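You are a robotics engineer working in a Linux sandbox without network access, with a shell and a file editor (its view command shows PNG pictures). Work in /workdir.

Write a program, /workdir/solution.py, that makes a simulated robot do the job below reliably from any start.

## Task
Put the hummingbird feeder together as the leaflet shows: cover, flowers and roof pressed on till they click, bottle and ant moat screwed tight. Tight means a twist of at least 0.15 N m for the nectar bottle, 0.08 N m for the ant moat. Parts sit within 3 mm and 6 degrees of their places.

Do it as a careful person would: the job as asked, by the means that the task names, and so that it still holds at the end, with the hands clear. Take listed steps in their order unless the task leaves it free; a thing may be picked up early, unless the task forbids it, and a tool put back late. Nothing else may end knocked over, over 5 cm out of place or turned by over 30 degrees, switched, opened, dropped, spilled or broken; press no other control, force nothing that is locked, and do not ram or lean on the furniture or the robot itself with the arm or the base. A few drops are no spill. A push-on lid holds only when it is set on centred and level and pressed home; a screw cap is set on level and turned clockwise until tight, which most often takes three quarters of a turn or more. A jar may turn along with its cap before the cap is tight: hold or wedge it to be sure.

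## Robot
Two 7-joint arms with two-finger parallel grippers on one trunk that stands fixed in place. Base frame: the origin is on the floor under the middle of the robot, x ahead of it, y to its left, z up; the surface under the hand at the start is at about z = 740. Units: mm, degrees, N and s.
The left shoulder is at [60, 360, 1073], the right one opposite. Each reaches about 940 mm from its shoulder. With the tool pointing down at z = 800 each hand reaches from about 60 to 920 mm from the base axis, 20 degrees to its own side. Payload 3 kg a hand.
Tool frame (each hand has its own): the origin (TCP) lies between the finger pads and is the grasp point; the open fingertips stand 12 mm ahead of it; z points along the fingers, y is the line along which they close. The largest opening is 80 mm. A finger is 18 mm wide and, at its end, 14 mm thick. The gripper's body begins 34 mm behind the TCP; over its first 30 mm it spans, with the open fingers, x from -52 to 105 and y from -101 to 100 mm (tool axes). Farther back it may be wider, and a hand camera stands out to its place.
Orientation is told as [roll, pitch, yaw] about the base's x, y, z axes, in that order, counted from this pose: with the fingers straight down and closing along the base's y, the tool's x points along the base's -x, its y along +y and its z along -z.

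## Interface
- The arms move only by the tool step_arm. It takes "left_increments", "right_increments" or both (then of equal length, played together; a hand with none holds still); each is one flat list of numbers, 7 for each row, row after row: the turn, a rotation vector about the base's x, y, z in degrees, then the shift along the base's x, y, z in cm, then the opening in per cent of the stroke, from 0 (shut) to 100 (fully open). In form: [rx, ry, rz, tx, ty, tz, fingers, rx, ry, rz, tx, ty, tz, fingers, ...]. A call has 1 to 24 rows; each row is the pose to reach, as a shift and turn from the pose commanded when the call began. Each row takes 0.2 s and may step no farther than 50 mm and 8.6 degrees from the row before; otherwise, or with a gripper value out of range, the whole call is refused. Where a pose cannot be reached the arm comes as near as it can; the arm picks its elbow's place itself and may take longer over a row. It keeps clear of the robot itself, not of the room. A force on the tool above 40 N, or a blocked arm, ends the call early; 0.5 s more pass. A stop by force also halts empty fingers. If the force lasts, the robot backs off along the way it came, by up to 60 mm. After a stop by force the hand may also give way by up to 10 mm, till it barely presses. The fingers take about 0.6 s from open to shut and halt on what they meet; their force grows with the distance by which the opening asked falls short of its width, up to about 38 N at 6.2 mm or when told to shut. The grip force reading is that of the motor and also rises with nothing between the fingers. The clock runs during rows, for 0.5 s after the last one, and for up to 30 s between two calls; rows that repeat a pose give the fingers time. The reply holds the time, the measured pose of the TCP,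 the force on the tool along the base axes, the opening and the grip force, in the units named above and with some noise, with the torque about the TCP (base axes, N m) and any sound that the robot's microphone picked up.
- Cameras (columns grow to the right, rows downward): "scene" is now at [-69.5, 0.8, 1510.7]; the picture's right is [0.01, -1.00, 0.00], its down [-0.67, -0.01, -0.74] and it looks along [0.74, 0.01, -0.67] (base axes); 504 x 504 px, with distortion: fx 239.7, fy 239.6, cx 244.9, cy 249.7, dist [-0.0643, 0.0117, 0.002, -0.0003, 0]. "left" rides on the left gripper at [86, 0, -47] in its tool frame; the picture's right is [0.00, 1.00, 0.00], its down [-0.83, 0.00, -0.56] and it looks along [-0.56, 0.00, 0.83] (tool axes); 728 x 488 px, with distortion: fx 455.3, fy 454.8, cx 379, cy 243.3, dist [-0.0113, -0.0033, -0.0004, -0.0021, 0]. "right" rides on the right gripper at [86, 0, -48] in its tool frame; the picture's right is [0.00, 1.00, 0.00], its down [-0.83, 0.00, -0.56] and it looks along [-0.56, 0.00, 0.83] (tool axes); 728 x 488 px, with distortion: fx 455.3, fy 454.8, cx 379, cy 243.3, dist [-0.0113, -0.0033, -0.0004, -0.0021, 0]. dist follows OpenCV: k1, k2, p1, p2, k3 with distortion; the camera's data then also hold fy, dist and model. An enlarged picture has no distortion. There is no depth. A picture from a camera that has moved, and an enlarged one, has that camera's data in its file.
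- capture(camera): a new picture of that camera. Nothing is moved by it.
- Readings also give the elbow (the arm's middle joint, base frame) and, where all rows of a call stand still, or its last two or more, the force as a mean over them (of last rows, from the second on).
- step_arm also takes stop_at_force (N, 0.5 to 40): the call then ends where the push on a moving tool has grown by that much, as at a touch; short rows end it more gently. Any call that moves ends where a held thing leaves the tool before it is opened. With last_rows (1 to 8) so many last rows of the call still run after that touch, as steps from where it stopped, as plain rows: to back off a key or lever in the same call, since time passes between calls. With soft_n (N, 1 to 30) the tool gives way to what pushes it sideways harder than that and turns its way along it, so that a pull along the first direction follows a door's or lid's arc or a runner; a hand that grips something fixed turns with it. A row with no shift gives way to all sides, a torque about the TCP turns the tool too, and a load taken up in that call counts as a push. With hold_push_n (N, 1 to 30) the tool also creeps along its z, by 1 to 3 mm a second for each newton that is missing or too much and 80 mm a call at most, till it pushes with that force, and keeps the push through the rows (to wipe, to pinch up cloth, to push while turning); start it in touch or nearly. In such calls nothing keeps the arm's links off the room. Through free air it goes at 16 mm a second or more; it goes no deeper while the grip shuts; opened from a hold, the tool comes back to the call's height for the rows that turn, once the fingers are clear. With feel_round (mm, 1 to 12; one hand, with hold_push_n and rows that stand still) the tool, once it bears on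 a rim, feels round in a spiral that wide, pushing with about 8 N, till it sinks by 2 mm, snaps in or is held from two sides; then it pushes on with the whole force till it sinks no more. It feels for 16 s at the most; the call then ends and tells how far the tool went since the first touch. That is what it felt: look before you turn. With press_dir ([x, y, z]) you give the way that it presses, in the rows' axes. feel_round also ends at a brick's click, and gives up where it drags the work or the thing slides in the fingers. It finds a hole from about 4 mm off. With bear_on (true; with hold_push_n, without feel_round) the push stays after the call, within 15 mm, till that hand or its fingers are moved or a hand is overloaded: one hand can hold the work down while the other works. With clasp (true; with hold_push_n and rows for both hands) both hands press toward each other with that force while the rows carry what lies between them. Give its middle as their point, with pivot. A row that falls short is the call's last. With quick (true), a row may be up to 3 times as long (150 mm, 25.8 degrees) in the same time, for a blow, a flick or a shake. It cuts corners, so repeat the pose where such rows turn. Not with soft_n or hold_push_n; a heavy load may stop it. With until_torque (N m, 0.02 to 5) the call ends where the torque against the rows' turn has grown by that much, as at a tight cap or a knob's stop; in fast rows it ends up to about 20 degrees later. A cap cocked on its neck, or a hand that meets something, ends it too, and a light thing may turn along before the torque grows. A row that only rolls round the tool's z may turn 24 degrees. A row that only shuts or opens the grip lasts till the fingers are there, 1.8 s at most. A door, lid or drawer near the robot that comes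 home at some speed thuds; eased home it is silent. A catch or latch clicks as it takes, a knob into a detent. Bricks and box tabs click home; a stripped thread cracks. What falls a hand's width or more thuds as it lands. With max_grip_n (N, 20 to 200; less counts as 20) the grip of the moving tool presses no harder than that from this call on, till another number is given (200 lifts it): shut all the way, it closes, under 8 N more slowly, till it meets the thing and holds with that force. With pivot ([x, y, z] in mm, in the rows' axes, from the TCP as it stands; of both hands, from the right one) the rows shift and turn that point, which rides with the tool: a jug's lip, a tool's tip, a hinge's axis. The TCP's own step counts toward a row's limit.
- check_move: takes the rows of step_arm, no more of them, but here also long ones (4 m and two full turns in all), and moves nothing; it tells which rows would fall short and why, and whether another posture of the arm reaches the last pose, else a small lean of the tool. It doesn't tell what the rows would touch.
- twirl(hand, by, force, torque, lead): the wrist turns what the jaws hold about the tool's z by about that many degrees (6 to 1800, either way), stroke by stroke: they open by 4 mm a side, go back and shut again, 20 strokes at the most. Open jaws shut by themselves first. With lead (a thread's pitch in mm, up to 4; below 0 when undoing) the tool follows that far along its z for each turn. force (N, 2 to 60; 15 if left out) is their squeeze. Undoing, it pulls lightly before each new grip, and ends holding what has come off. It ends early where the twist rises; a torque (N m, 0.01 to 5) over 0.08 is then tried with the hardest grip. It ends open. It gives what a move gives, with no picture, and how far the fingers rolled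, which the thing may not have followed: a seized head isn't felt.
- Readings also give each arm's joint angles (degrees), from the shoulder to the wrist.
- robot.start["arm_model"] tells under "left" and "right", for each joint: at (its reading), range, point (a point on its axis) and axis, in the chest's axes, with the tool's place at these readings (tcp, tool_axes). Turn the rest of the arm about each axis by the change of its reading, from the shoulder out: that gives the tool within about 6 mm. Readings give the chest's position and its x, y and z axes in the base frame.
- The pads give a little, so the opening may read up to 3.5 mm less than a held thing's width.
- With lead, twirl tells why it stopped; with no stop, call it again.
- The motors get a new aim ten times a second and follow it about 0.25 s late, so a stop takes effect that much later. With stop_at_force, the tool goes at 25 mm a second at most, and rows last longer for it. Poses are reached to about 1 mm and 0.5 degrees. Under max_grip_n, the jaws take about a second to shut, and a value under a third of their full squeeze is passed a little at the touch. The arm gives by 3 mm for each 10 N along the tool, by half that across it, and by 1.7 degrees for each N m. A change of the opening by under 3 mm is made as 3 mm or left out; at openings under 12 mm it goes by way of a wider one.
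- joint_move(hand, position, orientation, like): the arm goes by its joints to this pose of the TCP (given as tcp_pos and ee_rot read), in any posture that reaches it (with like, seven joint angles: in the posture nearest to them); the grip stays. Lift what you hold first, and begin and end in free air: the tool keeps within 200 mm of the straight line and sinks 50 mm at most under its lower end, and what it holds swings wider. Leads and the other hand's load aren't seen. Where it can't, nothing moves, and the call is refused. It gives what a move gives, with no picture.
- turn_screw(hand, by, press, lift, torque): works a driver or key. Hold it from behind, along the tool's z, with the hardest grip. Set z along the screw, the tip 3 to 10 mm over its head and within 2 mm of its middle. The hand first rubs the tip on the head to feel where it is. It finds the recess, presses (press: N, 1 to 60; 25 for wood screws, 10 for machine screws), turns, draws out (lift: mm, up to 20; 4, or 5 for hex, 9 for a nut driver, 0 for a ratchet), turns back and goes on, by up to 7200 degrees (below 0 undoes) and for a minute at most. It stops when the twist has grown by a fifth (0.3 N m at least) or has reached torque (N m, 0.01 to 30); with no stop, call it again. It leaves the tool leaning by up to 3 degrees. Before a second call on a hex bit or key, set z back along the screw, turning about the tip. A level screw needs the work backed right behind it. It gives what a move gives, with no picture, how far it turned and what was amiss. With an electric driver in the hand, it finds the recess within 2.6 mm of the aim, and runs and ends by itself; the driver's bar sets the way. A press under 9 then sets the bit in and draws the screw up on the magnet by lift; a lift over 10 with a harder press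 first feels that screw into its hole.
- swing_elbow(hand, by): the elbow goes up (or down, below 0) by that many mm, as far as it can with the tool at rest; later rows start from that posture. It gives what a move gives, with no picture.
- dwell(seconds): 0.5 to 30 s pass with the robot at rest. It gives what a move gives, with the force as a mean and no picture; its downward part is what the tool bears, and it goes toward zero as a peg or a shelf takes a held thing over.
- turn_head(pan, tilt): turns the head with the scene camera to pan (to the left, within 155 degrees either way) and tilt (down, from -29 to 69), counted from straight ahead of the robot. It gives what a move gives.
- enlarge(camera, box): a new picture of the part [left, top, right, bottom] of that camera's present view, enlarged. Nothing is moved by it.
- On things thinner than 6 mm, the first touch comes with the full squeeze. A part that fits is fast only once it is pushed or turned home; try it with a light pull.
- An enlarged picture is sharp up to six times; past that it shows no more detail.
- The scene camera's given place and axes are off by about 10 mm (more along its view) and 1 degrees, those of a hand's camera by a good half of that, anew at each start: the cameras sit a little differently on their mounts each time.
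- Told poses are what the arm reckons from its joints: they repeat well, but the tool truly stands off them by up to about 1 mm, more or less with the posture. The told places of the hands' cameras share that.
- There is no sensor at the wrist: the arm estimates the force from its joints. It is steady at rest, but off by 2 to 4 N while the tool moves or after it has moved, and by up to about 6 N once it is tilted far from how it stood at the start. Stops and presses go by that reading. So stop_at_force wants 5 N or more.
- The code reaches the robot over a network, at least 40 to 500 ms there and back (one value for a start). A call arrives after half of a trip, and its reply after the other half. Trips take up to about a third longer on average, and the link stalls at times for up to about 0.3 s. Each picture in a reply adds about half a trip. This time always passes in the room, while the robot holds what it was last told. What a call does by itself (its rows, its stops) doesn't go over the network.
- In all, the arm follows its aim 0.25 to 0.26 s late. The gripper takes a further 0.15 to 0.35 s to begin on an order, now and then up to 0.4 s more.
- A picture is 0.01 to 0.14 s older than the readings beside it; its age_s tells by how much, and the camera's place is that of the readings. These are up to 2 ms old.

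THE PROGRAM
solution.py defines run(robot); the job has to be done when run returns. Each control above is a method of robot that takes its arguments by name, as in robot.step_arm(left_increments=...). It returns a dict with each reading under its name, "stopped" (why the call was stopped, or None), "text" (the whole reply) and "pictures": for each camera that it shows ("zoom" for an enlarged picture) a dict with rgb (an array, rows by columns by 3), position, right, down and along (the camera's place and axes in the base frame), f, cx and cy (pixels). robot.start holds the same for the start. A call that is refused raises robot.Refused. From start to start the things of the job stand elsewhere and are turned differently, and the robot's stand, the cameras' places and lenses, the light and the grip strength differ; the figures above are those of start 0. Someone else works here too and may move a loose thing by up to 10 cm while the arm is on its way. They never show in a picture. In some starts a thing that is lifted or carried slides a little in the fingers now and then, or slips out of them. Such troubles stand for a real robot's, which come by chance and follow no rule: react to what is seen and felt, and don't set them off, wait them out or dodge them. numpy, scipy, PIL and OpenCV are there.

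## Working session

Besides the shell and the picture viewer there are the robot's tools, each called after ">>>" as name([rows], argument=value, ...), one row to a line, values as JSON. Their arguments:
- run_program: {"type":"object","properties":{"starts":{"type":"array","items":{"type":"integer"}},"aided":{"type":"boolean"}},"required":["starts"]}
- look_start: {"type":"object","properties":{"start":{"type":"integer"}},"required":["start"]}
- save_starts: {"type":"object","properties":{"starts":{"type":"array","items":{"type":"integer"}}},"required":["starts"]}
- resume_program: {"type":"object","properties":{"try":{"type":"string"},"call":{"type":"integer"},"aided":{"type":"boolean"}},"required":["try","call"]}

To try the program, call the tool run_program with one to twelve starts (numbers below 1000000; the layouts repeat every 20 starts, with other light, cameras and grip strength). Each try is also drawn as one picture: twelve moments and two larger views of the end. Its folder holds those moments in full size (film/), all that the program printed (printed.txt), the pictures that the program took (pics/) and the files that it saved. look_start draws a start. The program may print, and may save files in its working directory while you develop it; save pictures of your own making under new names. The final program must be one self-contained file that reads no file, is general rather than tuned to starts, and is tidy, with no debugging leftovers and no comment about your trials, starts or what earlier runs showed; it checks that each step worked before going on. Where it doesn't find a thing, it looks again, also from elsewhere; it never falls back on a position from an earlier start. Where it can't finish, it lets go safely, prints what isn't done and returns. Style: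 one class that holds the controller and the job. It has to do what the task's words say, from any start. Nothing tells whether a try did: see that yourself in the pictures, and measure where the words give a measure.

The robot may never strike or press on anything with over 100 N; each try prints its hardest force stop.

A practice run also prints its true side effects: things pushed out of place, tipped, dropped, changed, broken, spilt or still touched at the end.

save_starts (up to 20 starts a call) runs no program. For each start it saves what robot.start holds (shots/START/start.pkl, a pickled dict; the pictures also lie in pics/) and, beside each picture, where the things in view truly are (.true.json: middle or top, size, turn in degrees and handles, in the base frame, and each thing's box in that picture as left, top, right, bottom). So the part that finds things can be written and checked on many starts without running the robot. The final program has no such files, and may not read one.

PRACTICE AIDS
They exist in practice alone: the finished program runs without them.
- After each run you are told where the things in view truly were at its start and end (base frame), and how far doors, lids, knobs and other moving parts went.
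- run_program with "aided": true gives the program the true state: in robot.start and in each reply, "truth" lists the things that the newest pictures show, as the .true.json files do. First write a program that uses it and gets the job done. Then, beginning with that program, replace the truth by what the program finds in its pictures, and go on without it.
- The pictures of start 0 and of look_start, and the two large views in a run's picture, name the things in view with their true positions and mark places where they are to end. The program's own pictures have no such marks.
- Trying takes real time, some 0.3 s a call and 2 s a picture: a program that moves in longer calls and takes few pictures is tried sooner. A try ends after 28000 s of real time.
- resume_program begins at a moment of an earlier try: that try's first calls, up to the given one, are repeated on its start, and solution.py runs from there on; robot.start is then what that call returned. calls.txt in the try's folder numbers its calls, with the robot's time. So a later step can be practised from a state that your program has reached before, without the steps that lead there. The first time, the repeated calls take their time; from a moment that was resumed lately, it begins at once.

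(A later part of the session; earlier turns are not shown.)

```bash
cd /workdir && cat src/d_plan.py && sed -n 1,330p src/e_job.py
```

```text
# ------------------------------------------------------------------ planning


def facts(**values):
    defaults = dict(base=None, seat=0.0, rim=0.0, depths=(0,), tilts=(0,), leans=(), stand=4.0,
                    count=1, squeeze=0.0, hides=False)
    return SimpleNamespace(**{**defaults, **values})


# base, seat: the part that it goes on, and its height on that part when home.
# entry, touch: its heights over the seat where it is clear, and where it comes to rest.
# grip, rim, depths: where the pads take it. width, openings, squeeze: the jaws' gaps for that.
# tilts, leans: how it can lie as a rule, and after a fall. stand: about how far over the table.
# hides: whether it hides its base from above. pitch, push: its thread, and the push to tighten it.
PARTS = {
    "basin": facts(entry=12, touch=0, grip=28, rim=54.4, width=2.2, openings=(26,), stand=0,
                   leans=(7, 14)),
    "ring": facts(base="basin", seat=10.5, entry=23.5, touch=0, grip=13, rim=85, depths=(0, 3),
                  width=6.8, openings=(13.5,), stand=9, leans=(5, 10, 16)),
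    "cover": facts(base="basin", seat=28, entry=6, touch=1.3, grip=27, depths=(2.5,), width=38.8,
                   openings=(56, 48), leans=(7, 14, 22), hides=True),
    "bottle": facts(base="cover", seat=19, entry=21, touch=9, grip=110, depths=(3,), width=55.2,
                    openings=(74, 66), tilts=(0, 90), leans=(83, 97, 180), pitch=3, push=20),
    "roof": facts(base="bottle", seat=118, entry=10, touch=1.3, grip=28, depths=(5.5, 8), width=25.7,
                  openings=(44, 35), tilts=(0, 130), leans=(12, 24, 118, 142), hides=True),
    "moat": facts(base="roof", seat=34, entry=12, touch=3, grip=28, depths=(8,), width=49.7,
                  openings=(66, 58), tilts=(0, 51, 90), leans=(12, 38, 64, 77, 105), pitch=1, push=12),
    "washer": facts(base="cover", seat=14.5, entry=32, touch=20, grip=14.5, width=22.5,
                    openings=(42,), squeeze=22.5, stand=9, leans=(14, 28)),
    "flower": facts(base="cover", seat=8, entry=9, touch=1, grip=15.4, depths=(4, 6, 8, 10), count=5,
                    width=28.6, openings=(40, 35), tilts=(0, 49, 90, 155), leans=(22, 70, 120, 180)),
}
FURNISHINGS = {"leaflet": facts(stand=0), "flower tray": facts(), "perch tray": facts()}
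THINGS = {**PARTS, **FURNISHINGS}


def nearer_hand(place):
    return min(SHOULDER, key=lambda hand: length(place - SHOULDER[hand]))


def easy_yaw(hand, place):
    """The yaw at which the wrist is in the middle of its travel."""
    return bearing(place - SHOULDER[hand]) + MIDDLE_TWIST[hand]


def wrist_of(tool):
    return carried(tool, (0, 0, -210))


def slant_of(tool):
    return tilt_of(tool @ POINT_DOWN)


def twist_of(hand, tool):
    yaw = bearing(uprighted(tool @ POINT_DOWN)[:3, 0])
    return wrapped(yaw - easy_yaw(hand, wrist_of(tool)))


def stretch_of(hand, tool):
    x, y, z = (wrist_of(tool) - SHOULDER[hand]) @ tool[:3, :3]
    return np.hypot(z, np.hypot(x, y) - 88)


def reachable(hand, tool):
    slant = slant_of(tool)
    return slant < 52 and 275 < stretch_of(hand, tool) < 700 and abs(twist_of(hand, tool)) < 135 - slant


def strained(hand, tool, force):
    """The pose to command so that the tool keeps its place and bears straight down with this force.

    The loaded arm gives outward as well as upward, which would lever the work sideways.
    """
    reach = (tool[:3, 3] - SHOULDER[hand]) * [1, 1, 0] / 620
    give = 0.12 * reach + (0.3 + 0.25 * reach @ reach) * UP
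    return pose(-force * give) @ swivelled(tool, 0.033 * force * np.cross(UP, reach))


def glide(hand, start, end, step=45.0):
    """Eased poses from start to end, turning the way that the wrist can go."""
    first, last = (np.r_[tool[:3, 3], lean_of(-tool[:3, 2]),
                         easy_yaw(hand, wrist_of(tool)) + twist_of(hand, tool)]
                   for tool in (start, end))
    change = last - first
    rows = max(length(change[:3]) / step, (length(change[3:6]) + abs(change[6])) / 8)
    if length(change) < 0.05:
        return []
    shares = np.cumsum([1, 1] if rows < 1 else [0.3, 0.7, *[1] * int(rows - 1), 0.7, 0.3])
    return [tool_pose(values[:3], values[6], values[3:6])
            for values in first + np.outer(shares / shares[-1], change)]


def hand_boxes(opening, load=None):
    """Boxes in the tool frame round the hand, its cameras, its fingers and what it holds."""
    boxes = [((-32, -103, -115), (32, 103, -34)), ((-53, -50, -88), (-28, 50, -46)),
             ((30, -20, -102), (112, 20, -46)), ((-46, -46, -160), (46, 90, -108)),
             ((-110, -110, -320), (110, 110, -150))]
    for x, inner, outer, back, front in ((9, 0, 14.5, -7, 12.5), (10, 3, 21, -16, -7),
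                                         (11, 3, 28, -34, -16)):
        boxes += [((-x, side * (opening / 2 + inner), back), (x, side * (opening / 2 + outer), front))
                  for side in (-1, 1)]
    if load is not None:
        boxes.append((load.min(0), load.max(0)))
    boxes = np.array(boxes, float)
    return boxes.mean(1), abs(boxes[:, 1] - boxes[:, 0]) / 2


def clearance(tool, boxes, points, most=30.0):
    """The least gap from the boxes to these points and to the table, told up to most."""
    centres, halves = boxes
    lowest = tool[2, 3] + (centres @ tool[2, :3] - halves @ abs(tool[2, :3])).min()
    local = (points[points[:, 2] > lowest - most] - tool[:3, 3]) @ tool[:3, :3]
    excess = abs(local[length(local[:, :2]) < 260, None] - centres) - halves
    gaps = length(np.maximum(excess, 0)) + np.minimum(excess.max(2), 0)
    return min(gaps.min(initial=most), lowest - TABLE)


def tightness(gap):
    """The cost of working with so little room."""
    return np.inf if gap < -6 else 0.4 * max(5 - gap, 0) ** 2 + 20 * max(-gap, 0)


def grips(thing):
    """The tool's poses in the part's frame for taking hold of it, each with a cost."""
    part = PARTS[thing.kind]
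    if tilt_of(thing.pose) < 8:
        angles, pitches = np.arange(0, 360, 9 if part.rim else 18), [0]
    else:
        skews = np.add.outer([0, 180], [0, -12, 12, -24, 24]).ravel()
        angles, pitches = bearing(thing.pose[2]) + skews, range(-174, 180, 6)
    for angle, pitch, depth, side in product(angles, pitches, part.depths, {part.rim, -part.rim}):
        grip = spin(angle) @ pose((0, side, part.grip), (0, pitch, 0)) @ rise(depth) @ POINT_DOWN
        slant = slant_of(thing.pose @ grip)
        across_petals = thing.kind == "flower" and abs(wrapped(angle, 36)) < 9
        if slant < 50:
            yield grip, (0.7 * (depth - part.depths[0]) + (slant ** 2 + pitch ** 2) / 250
                         + 1.5 * across_petals)


def placing(hand, kind, grip, seat, points, near=None):
    """The best turn about the seat's axis for setting a part on with this grip, and its cost."""
    part = PARTS[kind]
    boxes = hand_boxes(part.width + 9)
    choices = []
    for turn in range(0, 360, 6):
        tool = seat @ spin(turn) @ rise(part.touch + 2) @ grip
        if reachable(hand, tool) and reachable(hand, rise(part.entry + 50) @ tool):
            cost = abs(twist_of(hand, tool)) / 100
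            choices.append((cost + (0 if near is None else length(turn_between(near, tool)) / 30),
                            turn, tool))
    best = SimpleNamespace(cost=np.inf)
    for cost, turn, tool in sorted(choices, key=lambda choice: choice[0]):
        if cost < best.cost:
            cost += tightness(clearance(tool, boxes, points, 5))
        if cost < best.cost:
            best = SimpleNamespace(cost=cost, tool=seat @ spin(turn) @ grip)
    return best


# ----------------------------------------------------------------------- job

PARKED = {"left": tool_pose((380, 600, 1050)), "right": tool_pose((380, -520, 1050))}
LOOKOUTS = [
    {"left": tool_pose((450, 400, 1150)), "right": tool_pose((360, -140, 1150))},
    {"left": tool_pose((560, 250, 1130), -90), "right": tool_pose((520, -260, 1130), 90)},
    {"left": tool_pose((540, 520, 1120), -160), "right": tool_pose((560, 0, 1120), 170)},
]
CALIBRATION = [(-130, (0, 0, 130), 0), (-45, (-30, 40, 190), 0), (45, (0, -40, 130), 15),
               (130, (0, 0, 130), 0), (130, (-50, 0, 170), -15)]
SEEN = 0.5  # the least merit at which a picture counts as showing a thing
ATTEMPTS = 7
PRESSES = (8, 12, 16, 20, 24, 28, 32, 32, 32, 32, 32)
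# The feeder looks the same after each fifth of a turn. These strokes leave it in between, so that
# it shows when it has turned along.
STROKE, LAST_STROKE = 180.0, 48.0


class FeederAssembly:
    """Drives the arms, keeps track of the things on the table and builds the feeder."""

    def __init__(self, robot):
        self.robot = robot
        self.readings = dict(robot.start)
        self.aim = {hand: self.tool(hand) for hand in SHOULDER}
        self.opening = dict.fromkeys(SHOULDER, 80.0)
        self.mounts = {hand: inverse(self.tool(hand)) @ told_pose(robot.start["pictures"][hand])
                       for hand in SHOULDER}
        self.calibrated = []
        self.hand = "right"
        self.sounds = ""
        self.things = []
        self.wanted = {kind: known.count for kind, known in THINGS.items()}
        self.misses = []
        self.leads = []
        self.blanks = []
        self.strayed = set()
        self.surveys = 0
        self.work = None
        self.grip = None
        self.site = None
        self.flowers = 0

    # -- moving

    def call(self, control, **arguments):
        reply = getattr(self.robot, control)(**arguments)
        self.readings.update(reply)
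        self.sounds += f" {reply.get('heard') or ''}"
        return reply

    def tool(self, hand=None):
        hand = hand or self.hand
        frame = pose(self.readings[f"{hand}_tcp_pos"])
        frame[:3, :3] = Rotation.from_euler("xyz", self.readings[f"{hand}_ee_rot"], True).as_matrix()
        return frame @ POINT_DOWN

    def play(self, poses, **options):
        """Send the poses to the working arm as rows; tells whether it went through them all."""
        hand = self.hand
        for first in range(0, len(poses), 21):
            rows = []
            for goal in poses[first:first + 21]:
                rows += [*turn_between(self.aim[hand], goal), *(goal - self.aim[hand])[:3, 3] / 10,
                         self.opening[hand] / 0.8]
            reply = self.call("step_arm", **{f"{hand}_increments": list(map(float, rows))}, **options)
            if reply["stopped"] or "out of reach" in reply["text"]:
                self.aim[hand] = self.tool()
                return False
            self.aim[hand] = goal
        return True

    def move(self, *goals, step=45.0):
        """Go through free air, then correct the reckoning of the commanded pose."""
        corners = [self.tool(), *goals]
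        poses = [tool for start, end in zip(corners, goals)
                 for tool in glide(self.hand, start, end, step)]
        if not self.play(poses):
            raise RuntimeError("the arm was stopped on its way")
        aim, tool = self.aim[self.hand], self.tool()
        shift, turn = (tool - aim)[:3, 3], turn_between(aim, tool)
        share = 1.0 if length(shift) > 1.3 or length(turn) > 0.9 else 0.3
        self.aim[self.hand] = pose(share * shift) @ swivelled(aim, share * turn)

    def lift(self, height):
        self.move(rise(height) @ self.tool(), step=15.0)

    def use(self, hand):
        """Make this the working hand, with the other out of its way."""
        if hand != self.hand:
            self.travel(PARKED[self.hand])
            self.hand = hand

    def boxes(self):
        if self.grip is None:
            return hand_boxes(self.opening[self.hand])
        return hand_boxes(PARTS[self.work.kind].width, carried(inverse(self.grip), self.work.shape.bulk))

    def obstacles(self, but=None):
        held = None if self.grip is None else self.work
        return np.vstack([np.zeros((0, 3))] + [carried(thing.pose, thing.shape.bulk) for thing
                                               in self.things if thing is not but and thing is not held])

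    def travel(self, goal):
        """Go to the goal on the lowest way that clears everything."""
        start, boxes, points = self.tool(), self.boxes(), self.obstacles()
        far = length((goal - start)[:2, 3]) > 120 and self.grip is None
        for level in np.arange(900 if far else min(start[2, 3], goal[2, 3]), 1150, 12):
            corners = [rise(max(level - tool[2, 3], 0)) @ tool for tool in (start, goal)]
            if all(clearance(tool, boxes, points, 16) > 15 for tool in glide(self.hand, *corners, 20)):
                break
        self.move(*corners, goal)

    def feel(self, goal, step):
        """Creep to the goal until something is touched; gives the distance that is left."""
        for _ in range(2):
            start = self.tool()
            if self.play(glide(self.hand, start, goal, step), stop_at_force=7):
                break
            if length((goal - self.tool())[:3, 3]) < 4.5:
                break
        return length((goal - self.tool())[:3, 3])

    def jaws(self, opening):
        self.opening[self.hand] = opening
        self.play([self.aim[self.hand]])

    def bear(self, rest, force):
        """Bear straight down with this force, from the resting pose at the tool's present height."""
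        rest[2, 3] = self.tool()[2, 3]
        if not self.play([strained(self.hand, rest, force)] * 2):
            raise RuntimeError("the push was stopped")

    def press(self):
        """Press ever harder until a catch snaps in, or in full if one has been heard to let go."""
        rest = self.aim[self.hand].copy()
        for force in PRESSES:
            if "snap" not in self.sounds or "pop" in self.sounds:
                self.bear(rest, force)
        self.bear(rest, 0)
        self.sounds = self.sounds.replace("pop", "")

    def stroke(self, force, turn):
        """Turn the held part clockwise along its thread, bearing down with this force."""
        rest, pitch = self.aim[self.hand].copy(), PARTS[self.work.kind].pitch
        self.bear(rest, 0.7 * force)
        self.bear(rest, force)
        poses = [rise(-pitch * angle / 360) @ swivelled(rest, -angle * UP)
                 for angle in np.linspace(0, turn, int(turn / 8.4) + 2)[1:]]
        if not self.play([strained(self.hand, tool, force) for tool in poses]):
            raise RuntimeError("the turn was stopped")
        self.bear(poses[-1], 0)

    def holds(self):
        """Whether the part is in the fingers: by their gap, and a soft part also by sight."""
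        part, width = PARTS[self.work.kind], self.readings[f"{self.hand}_grip_width"]
        return (width > 0.4 and abs(width - part.width) < 4
                and (not part.squeeze or self.locate_held(self.look())))

    def release(self):
        self.grip = None
        self.jaws(min(PARTS[self.work.kind].width + 9, PARTS[self.work.kind].openings[0]))

    # -- seeing

    def look(self):
        rows, columns = self.robot.start["pictures"][self.hand]["rgb"].shape[:2]
        picture = self.call("enlarge", camera=self.hand, box=[0, 0, columns, rows])["pictures"]["zoom"]
        if self.grip is not None:
            self.work.pose = self.tool() @ inverse(self.grip)
        return make_view(picture, self.tool(), self.mounts[self.hand],
                         self.readings[f"{self.hand}_grip_width"])

    def look_from(self, goal):
        """Take a picture from the nearest pose to the goal that is in reach and clear."""
        boxes, points = self.boxes(), self.obstacles()
        for _ in range(80):
            outward = unit((goal[:3, 3] - SHOULDER[self.hand]) * [1, 1, 0])
            stretch = stretch_of(self.hand, goal)
            if not 270 < stretch < 695:
                goal = pose(outward * (8 if stretch < 400 else -8)) @ goal
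            elif clearance(goal, boxes, points) < 25:
                goal = rise(10) @ goal
        self.travel(goal)
        return self.look()

    def look_at(self, place, height, twist=None):
        """Take a picture straight down on this place."""
        twist = np.clip(twist_of(self.hand, self.tool()), -125, 125) if twist is None else twist
        return self.look_from(tool_pose(place + height * UP, easy_yaw(self.hand, place) + twist)
                              @ pose((0.5 * height - 62, 0, 0)))

    def around_of(self, thing):
        """The other things that may hide a part of this one."""
        return [other for other in self.things if other is not thing and other.shape.solids
                and length((other.pose - thing.pose)[:2, 3]) < other.shape.girth + thing.shape.girth + 120]

    def loose(self, kind):
        return [thing for thing in self.things if thing.kind == kind and not thing.fitted]

    def fitted(self, kind):
        return next(thing for thing in self.things if thing.kind == kind and thing.fitted)

    def missing(self, kind):
        return self.wanted[kind] - sum(thing.kind == kind for thing in self.things)

    def tilts(self, kind):
        return THINGS[kind].tilts + THINGS[kind].leans * (kind in self.strayed)

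    def forget(self, thing):
        self.things = [other for other in self.things if other is not thing]
        self.leads.append(thing)

    def observe(self, thing, view, radius=12.0):
        """Find a loose thing again near its place; tells whether the view shows it."""
        others, centre = self.around_of(thing), middle(thing) * [1, 1, 0]
        frames = [pose(-centre) @ thing.pose]
        if thing.kind in PARTS:
            level = carried(thing.pose, thing.shape.edges)[:, 2].min()
            frames += rests(thing.kind, level, self.tilts(thing.kind))
            if tilt_of(thing.pose) > 2:
                frames += [frames[0] @ spin(turn) for turn in turns_of(thing.shape) if turn]
        step = np.clip(thing.shape.radius / 20, 1.5, 4)
        found = recognise(thing, view, frames, centre + disc(radius, step), step,
                          resting_slack(thing.kind), others, tries=3)
        if found.merit < SEEN or not distinct(found, view, others):
            return False
        thing.pose, thing.merit = found.pose, found.merit
        self.refine(thing, [view])
        return True

    def refine(self, thing, views):
        slack = resting_slack(thing.kind)
        if tilt_of(thing.pose) < 5:
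            thing.pose, slack[3:5] = uprighted(thing.pose), (0.01, 0.01)
        fit(thing, views, slack, self.around_of(thing), reach=1.5)

    def review(self, views, things, radius=12.0):
        """Check loose things in the view that shows each best, and forget those that are gone."""
        for thing in things:
            shares = [exposure(thing, view, self.around_of(thing)) for view in views]
            if not thing.fitted and max(shares) > 0.3:
                if not self.observe(thing, views[np.argmax(shares)], radius) and max(shares) > 0.7:
                    self.forget(thing)

    def discover(self, views, least):
        """Search the views for whatever is missing."""
        for rivals in [*([kind] for kind in PARTS), FURNISHINGS]:
            found = [thing for kind, view in product(rivals, views) if self.missing(kind)
                     for thing in candidates(kind, view, TABLE + THINGS[kind].stand, self.tilts(kind),
                                             self.missing(kind) + 2, self.things)
                     if thing.merit >= least and distinct(thing, view, self.things)]
            for thing in sorted(found, key=lambda thing: tilt_of(thing.pose) / 900 - thing.merit):
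                blanks = sum(length(middle(thing) - place) < 15 for place in self.blanks)
                if self.missing(thing.kind) and blanks < 2 and not self.overlaps(thing):
                    self.things.append(thing)

    def overlaps(self, thing):
        return any((other.kind in PARTS or other.fitted) == (thing.kind in PARTS)
                   and length((middle(other) - middle(thing))[:2])
                   < 0.65 * (other.shape.girth + thing.shape.girth) for other in self.things)

    def survey(self):
        """Look over the whole table with both hands, each time from other places."""
        lookouts, views = LOOKOUTS[self.surveys % len(LOOKOUTS)], []
        for hand in sorted(lookouts, key=lambda hand: hand != self.hand):
            self.use(hand)
            self.opening[hand] = 80.0
            self.travel(lookouts[hand])
            views.append(self.look())
        self.surveys += 1
        self.review(views, list(self.things), 28.0)
        self.discover(views, SEEN)

    def take_stock(self):
        """Look closely at each side of the table, for what was doubtful from afar."""
        places = [middle(thing) for thing in self.things if thing.kind in PARTS and not thing.fitted]
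        self.things = [thing for thing in self.things if thing.merit > 0.65 or thing.fitted]
        for hand in sorted(SHOULDER, key=lambda hand: hand != self.hand):
            side = [place for place in places if nearer_hand(place) == hand]
            if side:
                self.use(hand)
                views = [self.look_at((np.min(side, 0) + np.max(side, 0)) / 2, 300, 0)]
                self.review(views, list(self.things), 28.0)
                self.discover(views, 0.55)

    def search(self, kind):
        """Look for a missing part round where it was last seen, on the feeder, then everywhere."""
        places = [middle(lead) * [1, 1, 0] + TABLE * UP for lead in self.leads if lead.kind == kind]
        self.leads = [lead for lead in self.leads if lead.kind != kind]
        if places and self.missing(kind):
            self.strayed.add(kind)
        for place, twist in product(places[::-1][:2], (None, -90, 90)):
            if self.missing(kind):
                self.use(nearer_hand(place))
                self.discover([self.look_at(place, 240, twist)], 0.6)
        for twist in (-70, 70):
            if self.missing(kind) and PARTS[kind].base and (places or not self.loose(kind)):
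                self.search_feeder(kind, twist)
        for _ in LOOKOUTS:
            if not self.work and not self.loose(kind):
                self.survey()
        if not self.work and not self.loose(kind):
            raise RuntimeError(f"no {kind} is to be seen")

    def search_feeder(self, kind, twist):
        """Look for a missing part on the feeder, where it may even have fallen into its place."""
        part, seat = PARTS[kind], self.seat(kind)
        axis = self.fitted(part.base).pose[:3, 3]
        view = self.look_at(np.r_[axis[:2], seat[2, 3] + SHAPES[kind].height], 150, twist)
        found = [thing for thing in candidates(kind, view, seat[2, 3] + 4, self.tilts(kind), 3, self.things)
                 if thing.merit > 0.62 and length((middle(thing) - axis)[:2]) < 65
                 and distinct(thing, view, self.things)]
        if found:
            thing = max(found, key=lambda thing: thing.merit)
            self.things.append(thing)
            x, y, z = (thing.pose - seat)[:3, 3]
            if np.hypot(x, y) < 3.5 and z < part.touch + 4 and tilt_of(thing.pose) < 10:
                self.work, thing.fitted = thing, True

    def calibrate(self, basin):
        """Work out how the working hand's camera sits on its mount, from views of the basin."""
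        top, others = carried(basin.pose, 34 * UP), self.around_of(basin)
        basin.pose, views, shifts = pose((*top[:2], TABLE)), [], []
        self.opening[self.hand] = 80.0
        for twist, offset, pitch in CALIBRATION:
            views.append(self.look_from(pose(top) @ spin(easy_yaw(self.hand, top) + twist)
                                        @ pose(turn=(0, pitch, 0)) @ tool_pose(offset)))
            frames = [rise(height) @ basin.pose for height in range(-12, 13, 3)]
            found = recognise(basin, views[-1], frames, disc(32, 2), 2, [5, 5, 4, 1, 1, 3], others)
```

```bash
cd /workdir && sed -n 330,770p src/e_job.py
```

```text
            found = recognise(basin, views[-1], frames, disc(32, 2), 2, [5, 5, 4, 1, 1, 3], others)
            shifts.append((found.pose - basin.pose)[:3, 3])
            if found.merit < 0.6:
                self.forget(basin)
                raise RuntimeError("the basin is not where it was seen")
        mount = fit(basin, views, [10, 10, 0.1, 0.01, 0.01, 3], others, reach=2, shifts=shifts)
        if min(merit(basin, view, others) for view in views) < 0.6:
            self.forget(basin)
            raise RuntimeError("the views of the basin do not agree")
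        self.mounts[self.hand] = self.mounts[self.hand] @ mount
        self.calibrated.append(self.hand)

    def locate_feeder(self, kind, view, radius=8.0):
        """Measure one fitted part and shift the whole feeder with it; tells whether it is seen."""
        thing = self.fitted(kind)
        others, place = self.around_of(thing), thing.pose[:3, 3] * [1, 1, 0]
        if radius > 20:
            others = [other for other in others if not other.fitted]
        frames = [pose(-place) @ thing.pose @ spin(turn) for turn in turns_of(thing.shape)
                  if abs(turn) < 40 or radius > 20]
        step = max(1.5, radius / 40)
        found = recognise(thing, view, frames, place + disc(radius, step), step,
                          [4, 4, 0.1, 0.01, 0.01, 4], others, tries=2)
        seen = found.merit >= (0.38 if kind == "bottle" else SEEN)  # the bottle is see-through
        if seen:
            change = found.pose @ inverse(thing.pose)
            change[2, 3] = 0
            for other in self.things:
                if other.fitted:
                    other.pose = change @ other.pose
        return seen

    def find_feeder(self, kind, view):
        """Make sure of the feeder's place, looking round for it if this view does not show it."""
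        if self.locate_feeder(kind, view):
            return True
        for twist in (None, -90, 90):
            view = self.look_at(middle(self.fitted(kind)), 260, twist)
            if self.locate_feeder(kind, view, 120.0):
                return False
        raise RuntimeError("the feeder is not to be seen")

    def locate_held(self, view):
        """Measure how the part sits in the fingers; tells whether the view shows it there.

        One view gives no depth, so the part is taken to have slid along the fingers, if at all.
        """
        work, tool = self.work, self.tool()
        if PARTS[work.kind].rim:
            turns = [(0, 0, swivel) for swivel in range(-8, 9, 2)]
            shifts, slack = disc(2.5, 1.25) @ tool[:3, [0, 2, 1]].T, [1.5, 0.7, 1.5, 0.4, 0.6, 3]
        else:
            turns = [(0, 0, 0)]
            shifts, slack = np.outer(np.arange(-2, 12), tool[:3, 2]), [0.15, 0.15, 3, 0.1, 0.2, 3]
        spins = range(-36, 36, 6) if work.kind == "flower" else [0]
        frames = [tool @ pose(turn=turn) @ inverse(self.grip) @ spin(angle)
                  for turn, angle in product(turns, spins)]
        found = recognise(work, view, frames, shifts, 1.25, slack, axes=tool, tries=3)
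        if found.merit >= 0.35:
            work.pose, self.grip = found.pose, inverse(found.pose) @ tool
        return found.merit >= 0.35

    # -- handling

    def seat(self, kind):
        """Where the part belongs."""
        part = PARTS[kind]
        if part.base is None:
            return pose(self.site)
        offset = PORTS[self.flowers] if kind == "flower" else 0 * UP
        return self.fitted(part.base).pose @ pose(offset + part.seat * UP)

    def plan_pick(self, things, hands):
        """The cheapest way for one of the hands to take one of the things and set it on."""
        options, best, placings = [], SimpleNamespace(cost=np.inf), {}
        for thing, hand in product(things, hands):
            for grip, cost in grips(thing):
                tool = thing.pose @ grip
                if all(reachable(hand, at) for at in (tool, tool @ rise(-110), rise(120) @ tool)):
                    cost += abs(twist_of(hand, tool)) / 90 + stretch_of(hand, tool) / 100
                    cost += length(turn_between(self.tool(), tool)) / 60 if hand == self.hand else 3
                    cost += 2 * (tilt_of(thing.pose) > 8 or thing.pose[2, 3] > TABLE + 5.5)
                    cost += 8 * sum(length((tool - miss)[:3, 3]) < 4 and length(turn_between(tool, miss)) < 15
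                                    for miss in self.misses)
                    options += [SimpleNamespace(cost=cost + 2 * k, thing=thing, hand=hand, tool=tool,
                                                grip=grip, opening=opening)
                                for k, opening in enumerate(PARTS[thing.kind].openings)]
        points = {id(thing): self.obstacles(thing) for thing in things}
        for option in sorted(options, key=lambda option: option.cost):
            thing, boxes = option.thing, hand_boxes(option.opening)
            own = carried(thing.pose, thing.shape.bulk)
            for cloud, bonus in ((points[id(thing)], 0), (own, 2.5)):
                if option.cost < best.cost:
                    option.cost += tightness(bonus + min(clearance(option.tool @ rise(-back), boxes,
                                                                   cloud, 5) for back in (0, 15, 35)))
            if option.cost < best.cost:
                key = option.hand, *option.grip[2].round(1)
                if key not in placings:
                    placings[key] = placing(option.hand, thing.kind, option.grip, self.seat(thing.kind),
                                            points[id(thing)]).cost
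                option.cost += min(placings[key], 40)
                best = min(best, option, key=lambda option: option.cost)
        if best.cost == np.inf:
            raise RuntimeError(f"there is no way to take hold of the {things[0].kind}")
        return best

    def fetch(self, kind):
        """Go to a loose part, look at it from high and from low, and lift it."""
        plan, views = self.plan_pick(self.loose(kind), self.calibrated), []
        thing = plan.thing
        self.use(plan.hand)
        for standoff in (110, 35, 35, 35):
            self.opening[self.hand] = plan.opening
            self.travel(plan.tool @ rise(-standoff))
            views.append(self.look())
            before = middle(thing)
            if not self.observe(thing, views[-1], 26.0 if standoff > 50 else 12.0):
                self.forget(thing)
                self.blanks.append(before)
                raise RuntimeError(f"the {kind} is not where it was seen")
            if standoff > 50:
                self.review(views, [other for other in self.things if other is not thing and length(
                    (other.pose - thing.pose)[:2, 3]) < other.shape.girth + 110])
            elif length(middle(thing) - before) < 2.5:
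                self.refine(thing, views[-2:])
            plan = self.plan_pick([thing], [self.hand])
            above = plan.tool @ rise(-35)
            if length((above - self.tool())[:3, 3]) < 9 and length(turn_between(above, self.tool())) < 10:
                break
        else:
            raise RuntimeError(f"the {kind} does not keep still")
        self.opening[self.hand] = plan.opening
        self.misses.append(plan.tool)
        self.move(above, plan.tool @ rise(-25))
        if self.feel(plan.tool, 4) > 2.5:
            raise RuntimeError(f"the fingers met something at the {kind}")
        if PARTS[kind].squeeze:  # a flat part: the fingertips go by touch, just over its support
            self.feel(self.tool() @ rise(6), 1)
            self.move(self.tool() @ rise(-0.6))
            thing.pose[2, 3] = self.tool()[2, 3] - 13
        self.work = thing
        self.jaws(PARTS[kind].squeeze)
        self.grip = inverse(thing.pose) @ self.tool()
        self.grip = pose(self.grip[:3, 1] * self.off_centre()) @ self.grip
        if self.holds():
            self.lift(30)
        if not self.holds():
            raise RuntimeError(f"the fingers did not get the {kind}")
        self.misses = []

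    def off_centre(self):
        """How far along the closing line the jaws have drawn the part to their middle."""
        part, side = PARTS[self.work.kind], self.grip[:3, 3] @ self.grip[:3, 1]
        centre = np.sign(side) * (84.1 if self.work.kind == "ring" else part.rim)
        return centre + part.grip * self.grip[2, 1] - side

    def hover(self):
        """Carry the held part over its place and measure both; gives the tool's pose at home."""
        kind, part = self.work.kind, PARTS[self.work.kind]
        over, near = rise(part.entry + (85 if part.rim else 45)), None
        for _ in range(4):
            plan = placing(self.hand, kind, self.grip, self.seat(kind), self.obstacles(), near)
            if plan.cost > 35:
                break
            shift = (over @ plan.tool - self.tool())[:3, 3]
            if near is not None and length(shift) < 14 and length(turn_between(near, plan.tool)) < 12:
                self.move(over @ plan.tool)
                return plan.tool
            self.travel(over @ plan.tool)
            near = self.tool()
            if part.base:
                view = self.look()
                if not self.holds():
                    raise RuntimeError(f"the {kind} has slipped out")
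                self.locate_held(view)
                if not self.find_feeder(part.base, view):
                    near = None
        self.put_down()
        raise RuntimeError(f"the {kind} needs another grip")

    def deliver(self):
        """Lower the held part until it rests on its place, probing round if it meets a rim."""
        work, part, home = self.work, PARTS[self.work.kind], self.hover()
        for nudge in [0 * UP, *around(2.2, 6)[[0, 3, 1, 4, 2, 5]] @ self.tool()[:3, :3].T * [1, 1, 0]]:
            tool = pose(nudge) @ home
            self.move(rise(part.entry + 4) @ tool, step=20.0)
            height = self.feel(rise(part.touch - 2.5) @ tool, 2) + part.touch - 2.5
            work.pose = self.tool() @ inverse(self.grip)
            if not self.holds():
                raise RuntimeError(f"the {work.kind} has slipped out")
            limit = (part.touch + part.entry) / 2 if part.base else np.inf
            if height > limit and self.locate_held(self.look()):  # it may have slid in the fingers
                height = (work.pose - self.seat(work.kind))[2, 3]
            if height <= limit:
                work.fitted = True
                return
            self.lift(max(part.entry + 4 - height, 2))
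            home = rise((self.seat(work.kind) @ self.grip - home)[2, 3]) @ home
        self.lift(20)
        self.put_down()
        raise RuntimeError(f"the {work.kind} stops {height:.1f} mm over its place")

    def measure(self, view, gap):
        """Find the part on its place, at most gap above it; tells whether the view shows it there."""
        work, seat = self.work, self.seat(self.work.kind)
        frames = [rise(height) @ seat @ spin(turn) for height in np.arange(0, gap + 1, 2.0)
                  for turn in turns_of(work.shape)]
        found = recognise(work, view, frames, disc(6, 1), 1.2, [3, 3, 2, 2, 2, 6],
                          self.around_of(work), tries=3)
        x, y, z = (found.pose - seat)[:3, 3]
        if found.merit < 0.4 or np.hypot(x, y) > 3 or z > gap + 3 or tilt_of(found.pose) > 6 + gap:
            return False
        work.pose = pose((x, y, z if gap else 0)) @ seat @ spin(
            bearing((inverse(seat) @ found.pose)[:3, 0]))
        return True

    def inspect(self, gap=0.0, view=None):
        """Check that the part is on its place, at most gap above it, from up to three sides."""
        work, part = self.work, PARTS[self.work.kind]
        for twist in (None, -80, 80):
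            top = carried(self.seat(work.kind), work.shape.height * UP)
            view = view or self.look_at(top, 170 if part.rim else 105, twist)
            if self.find_feeder(work.kind if part.hides else part.base, view) and self.measure(view, gap):
                return
            view = None
        work.fitted = False
        raise RuntimeError(f"the {work.kind} is not on its place")

    def take_hold(self, yaw):
        """Come down on the part that stands on its place and shut the fingers on it."""
        part = PARTS[self.work.kind]
        tool = tool_pose(carried(self.work.pose, (part.grip + part.depths[0]) * UP), yaw)
        self.opening[self.hand] = part.openings[0]
        self.travel(rise(45) @ tool)
        if self.feel(tool, 5) > 2.5:
            raise RuntimeError(f"the fingers met something at the {self.work.kind}")
        self.jaws(0.0)
        self.grip = inverse(self.work.pose) @ self.tool()
        if not self.holds():
            raise RuntimeError(f"the fingers did not get the {self.work.kind}")

    def click(self):
        """Press the part until it is heard to snap in."""
        self.press()
        if "snap" not in self.sounds:
            raise RuntimeError(f"the {self.work.kind} does not click")
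        self.work.pose[2, 3] = self.seat(self.work.kind)[2, 3]

    def put_down(self):
        """Set the held part on a free spot of the table, as upright as the grip allows."""
        work, choices = self.work, []
        spot, boxes = self.free_spot(work, [self.hand]), hand_boxes(PARTS[work.kind].width + 9)
        for twist, pitch in product(range(-90, 91, 15), range(-48, 49, 3)):
            tool = tool_pose(spot, easy_yaw(self.hand, spot) + twist) @ pose(turn=(0, pitch, 0))
            bulk = carried(tool @ inverse(self.grip), work.shape.bulk)
            tool = pose(spot - (*bulk[:, :2].mean(0), bulk[:, 2].min())) @ tool
            if reachable(self.hand, tool):
                choices.append((tilt_of(tool @ inverse(self.grip)) + abs(twist) / 30
                                + tightness(clearance(tool, boxes, self.obstacles(), 5) + 3), tool))
        if not choices:
            raise RuntimeError(f"there is no way to put the {work.kind} down")
        tool = min(choices, key=lambda choice: choice[0])[1]
        self.travel(rise(25) @ tool)
        self.feel(rise(-2) @ tool, 3)
        work.pose = self.tool() @ inverse(self.grip)
        self.leave()
        self.forget(work)
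        self.work = None

    def leave(self):
        if self.grip is not None:
            self.release()
        self.lift(45)

    # -- the steps

    def free_spot(self, thing, hands):
        """A spot on the table with room round it that these hands reach well."""
        points, shoulders = self.obstacles(thing), [SHOULDER[hand] for hand in hands]
        spots = np.stack(np.meshgrid(np.arange(430, 700, 10.0), np.arange(-400, 500, 10.0), [TABLE]),
                         -1).reshape(-1, 3)
        room = [cKDTree(np.vstack([points[points[:, 2] > level, :2], [(0, 9999)]])).query(spots[:, :2])[0]
                - need for level, need in ((0, 95), (TABLE + 75, 140))]
        reach = [730 - length((spots - shoulder)[:, :2]) for shoulder in shoulders]
        near = [length((spots - shoulder)[:, :2]) - 350 for shoulder in shoulders]
        margin = np.minimum(np.min(room + reach + near, axis=0), 55)
        return spots[np.argmax(margin - 0.03 * length(spots - (480, 60, TABLE)))]

    def stand_basin(self, kind):
        """Stand the basin where both hands reach it, and calibrate their cameras on it."""
        if self.work is None:
            self.search(kind)
            basin = self.loose(kind)[0]
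            if not self.calibrated:
                self.use(nearer_hand(middle(basin)))
                self.calibrate(basin)
            self.site = self.free_spot(basin, SHOULDER)
            if length(basin.pose[:3, 3] - self.site) > 15:
                self.fetch(kind)
        if self.grip is not None:
            self.deliver()
            self.work.fitted = False
            self.leave()
        basin, self.work = self.loose(kind)[0], None
        for hand in SHOULDER:
            if hand not in self.calibrated:
                self.use(hand)
                self.calibrate(basin)
        basin.fitted = True
        self.take_stock()

    def set_on(self, kind):
        """Bring the part to its place, unless it is there already."""
        if self.work is None:
            self.sounds = ""
            self.search(kind)
        if self.work is None:
            self.fetch(kind)
        if not self.work.fitted:
            self.deliver()

    def lay_in(self, kind):
        self.set_on(kind)
        self.leave()
        self.inspect()

    def press_on(self, kind):
        self.set_on(kind)
        if self.grip is None:
            self.inspect(gap=4)
            self.take_hold(easy_yaw(self.hand, self.work.pose[:3, 3]))
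        self.click()
        self.leave()
        self.inspect()

    def plug_in(self, kind):
        """Let a flower into its port and press it home with the shut fingers."""
        self.set_on(kind)
        self.leave()
        self.inspect(gap=4)
        if "snap" not in self.sounds:
            top = carried(self.work.pose, self.work.shape.height * UP)
            yaw = easy_yaw(self.hand, top) + twist_of(self.hand, self.tool())
            tool = tool_pose(top + 12.5 * UP, yaw)
            self.opening[self.hand] = 0.0
            self.move(rise(40) @ tool, rise(8) @ tool)
            self.feel(rise(-4) @ tool, 2)
            self.click()
            self.leave()
            self.opening[self.hand] = 40.0
            self.inspect()
        self.things = [thing for thing in self.things if thing is not self.work]
        self.flowers += 1
        self.wanted[kind] -= 1
        self.fitted("cover").shape = COVERS[self.flowers]

    def screw_on(self, kind):
        """Turn the part clockwise until it takes the whole feeder round with it, under a firm push.

        The push sets the twist at which the basin slips on the table: about 0.011 N m for each
        newton, which comes to more than one and a half times what is asked.
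        """
        self.set_on(kind)
        self.leave()
        work, part, turn, firm = self.work, PARTS[kind], 0, False
        for _ in range(18):
            place = carried(work.pose, (part.grip + part.depths[0]) * UP)
            yaw = easy_yaw(self.hand, place) + STROKE / 2
            self.opening[self.hand] = part.openings[0]
            self.travel(tool_pose(place + 50 * UP, yaw))
            view, before = self.look(), self.fitted("cover").pose
            if not self.find_feeder("cover", view):
                turn = 0
                continue
            along = abs(turn_between(before, self.fitted("cover").pose)[2])
            self.inspect(part.touch + 2, view)
            seated = turn and along > 12 and (work.pose - self.seat(kind))[2, 3] < 3.5
            if seated and firm and "pop" not in self.sounds:
                return
            self.take_hold(yaw)
            if "pop" in self.sounds:
                self.press()
            firm, turn = seated, LAST_STROKE if seated else STROKE
            self.stroke(part.push if firm else 10, turn)
            self.leave()
        raise RuntimeError(f"the {kind} does not get tight")

    def recover(self):
        """After a mishap: draw back, keeping hold only of a loose part that is well in the fingers."""
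        work = self.work
        if work is not None and (work.fitted or self.grip is None or not self.holds()):
            if self.grip is not None and not work.fitted:
                work.pose = self.tool() @ inverse(self.grip)
            self.grip = None
            if not work.fitted:
                self.forget(work)
                self.work = None
            self.jaws(max(self.readings[f"{self.hand}_grip_width"], PARTS[work.kind].openings[0]))
        if self.tool()[2, 3] < 1040:
            self.lift(40)

    def withdraw(self, _):
        """Set down whatever is still held and take the hand away."""
        if self.work is not None:
            self.recover()
        if self.grip is not None:
            self.put_down()
        self.travel(PARKED[self.hand])

    def carry_out(self, step, kind=None):
        """Do one step, recovering from mishaps; tells whether it got done."""
        for attempt in range(ATTEMPTS):
            try:
                if attempt:
                    self.recover()
                step(kind)
                self.work = None
                return True
            except (RuntimeError, ValueError, self.robot.Refused) as trouble:
                print(f"Mishap: {trouble}.")
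        return False

    def run(self):
        steps = [(self.stand_basin, "basin"), (self.lay_in, "ring"), (self.press_on, "cover"),
                 *[(self.plug_in, "flower")] * 5, (self.lay_in, "washer"), (self.screw_on, "bottle"),
                 (self.press_on, "roof"), (self.screw_on, "moat")]
        while steps and self.carry_out(*steps[0]):
            steps.pop(0)
        self.carry_out(self.withdraw)
        if steps:
            print("Not done: " + ", ".join(kind for _, kind in steps))
        else:
            print("The feeder is assembled.")


def run(robot):
    FeederAssembly(robot).run()
```

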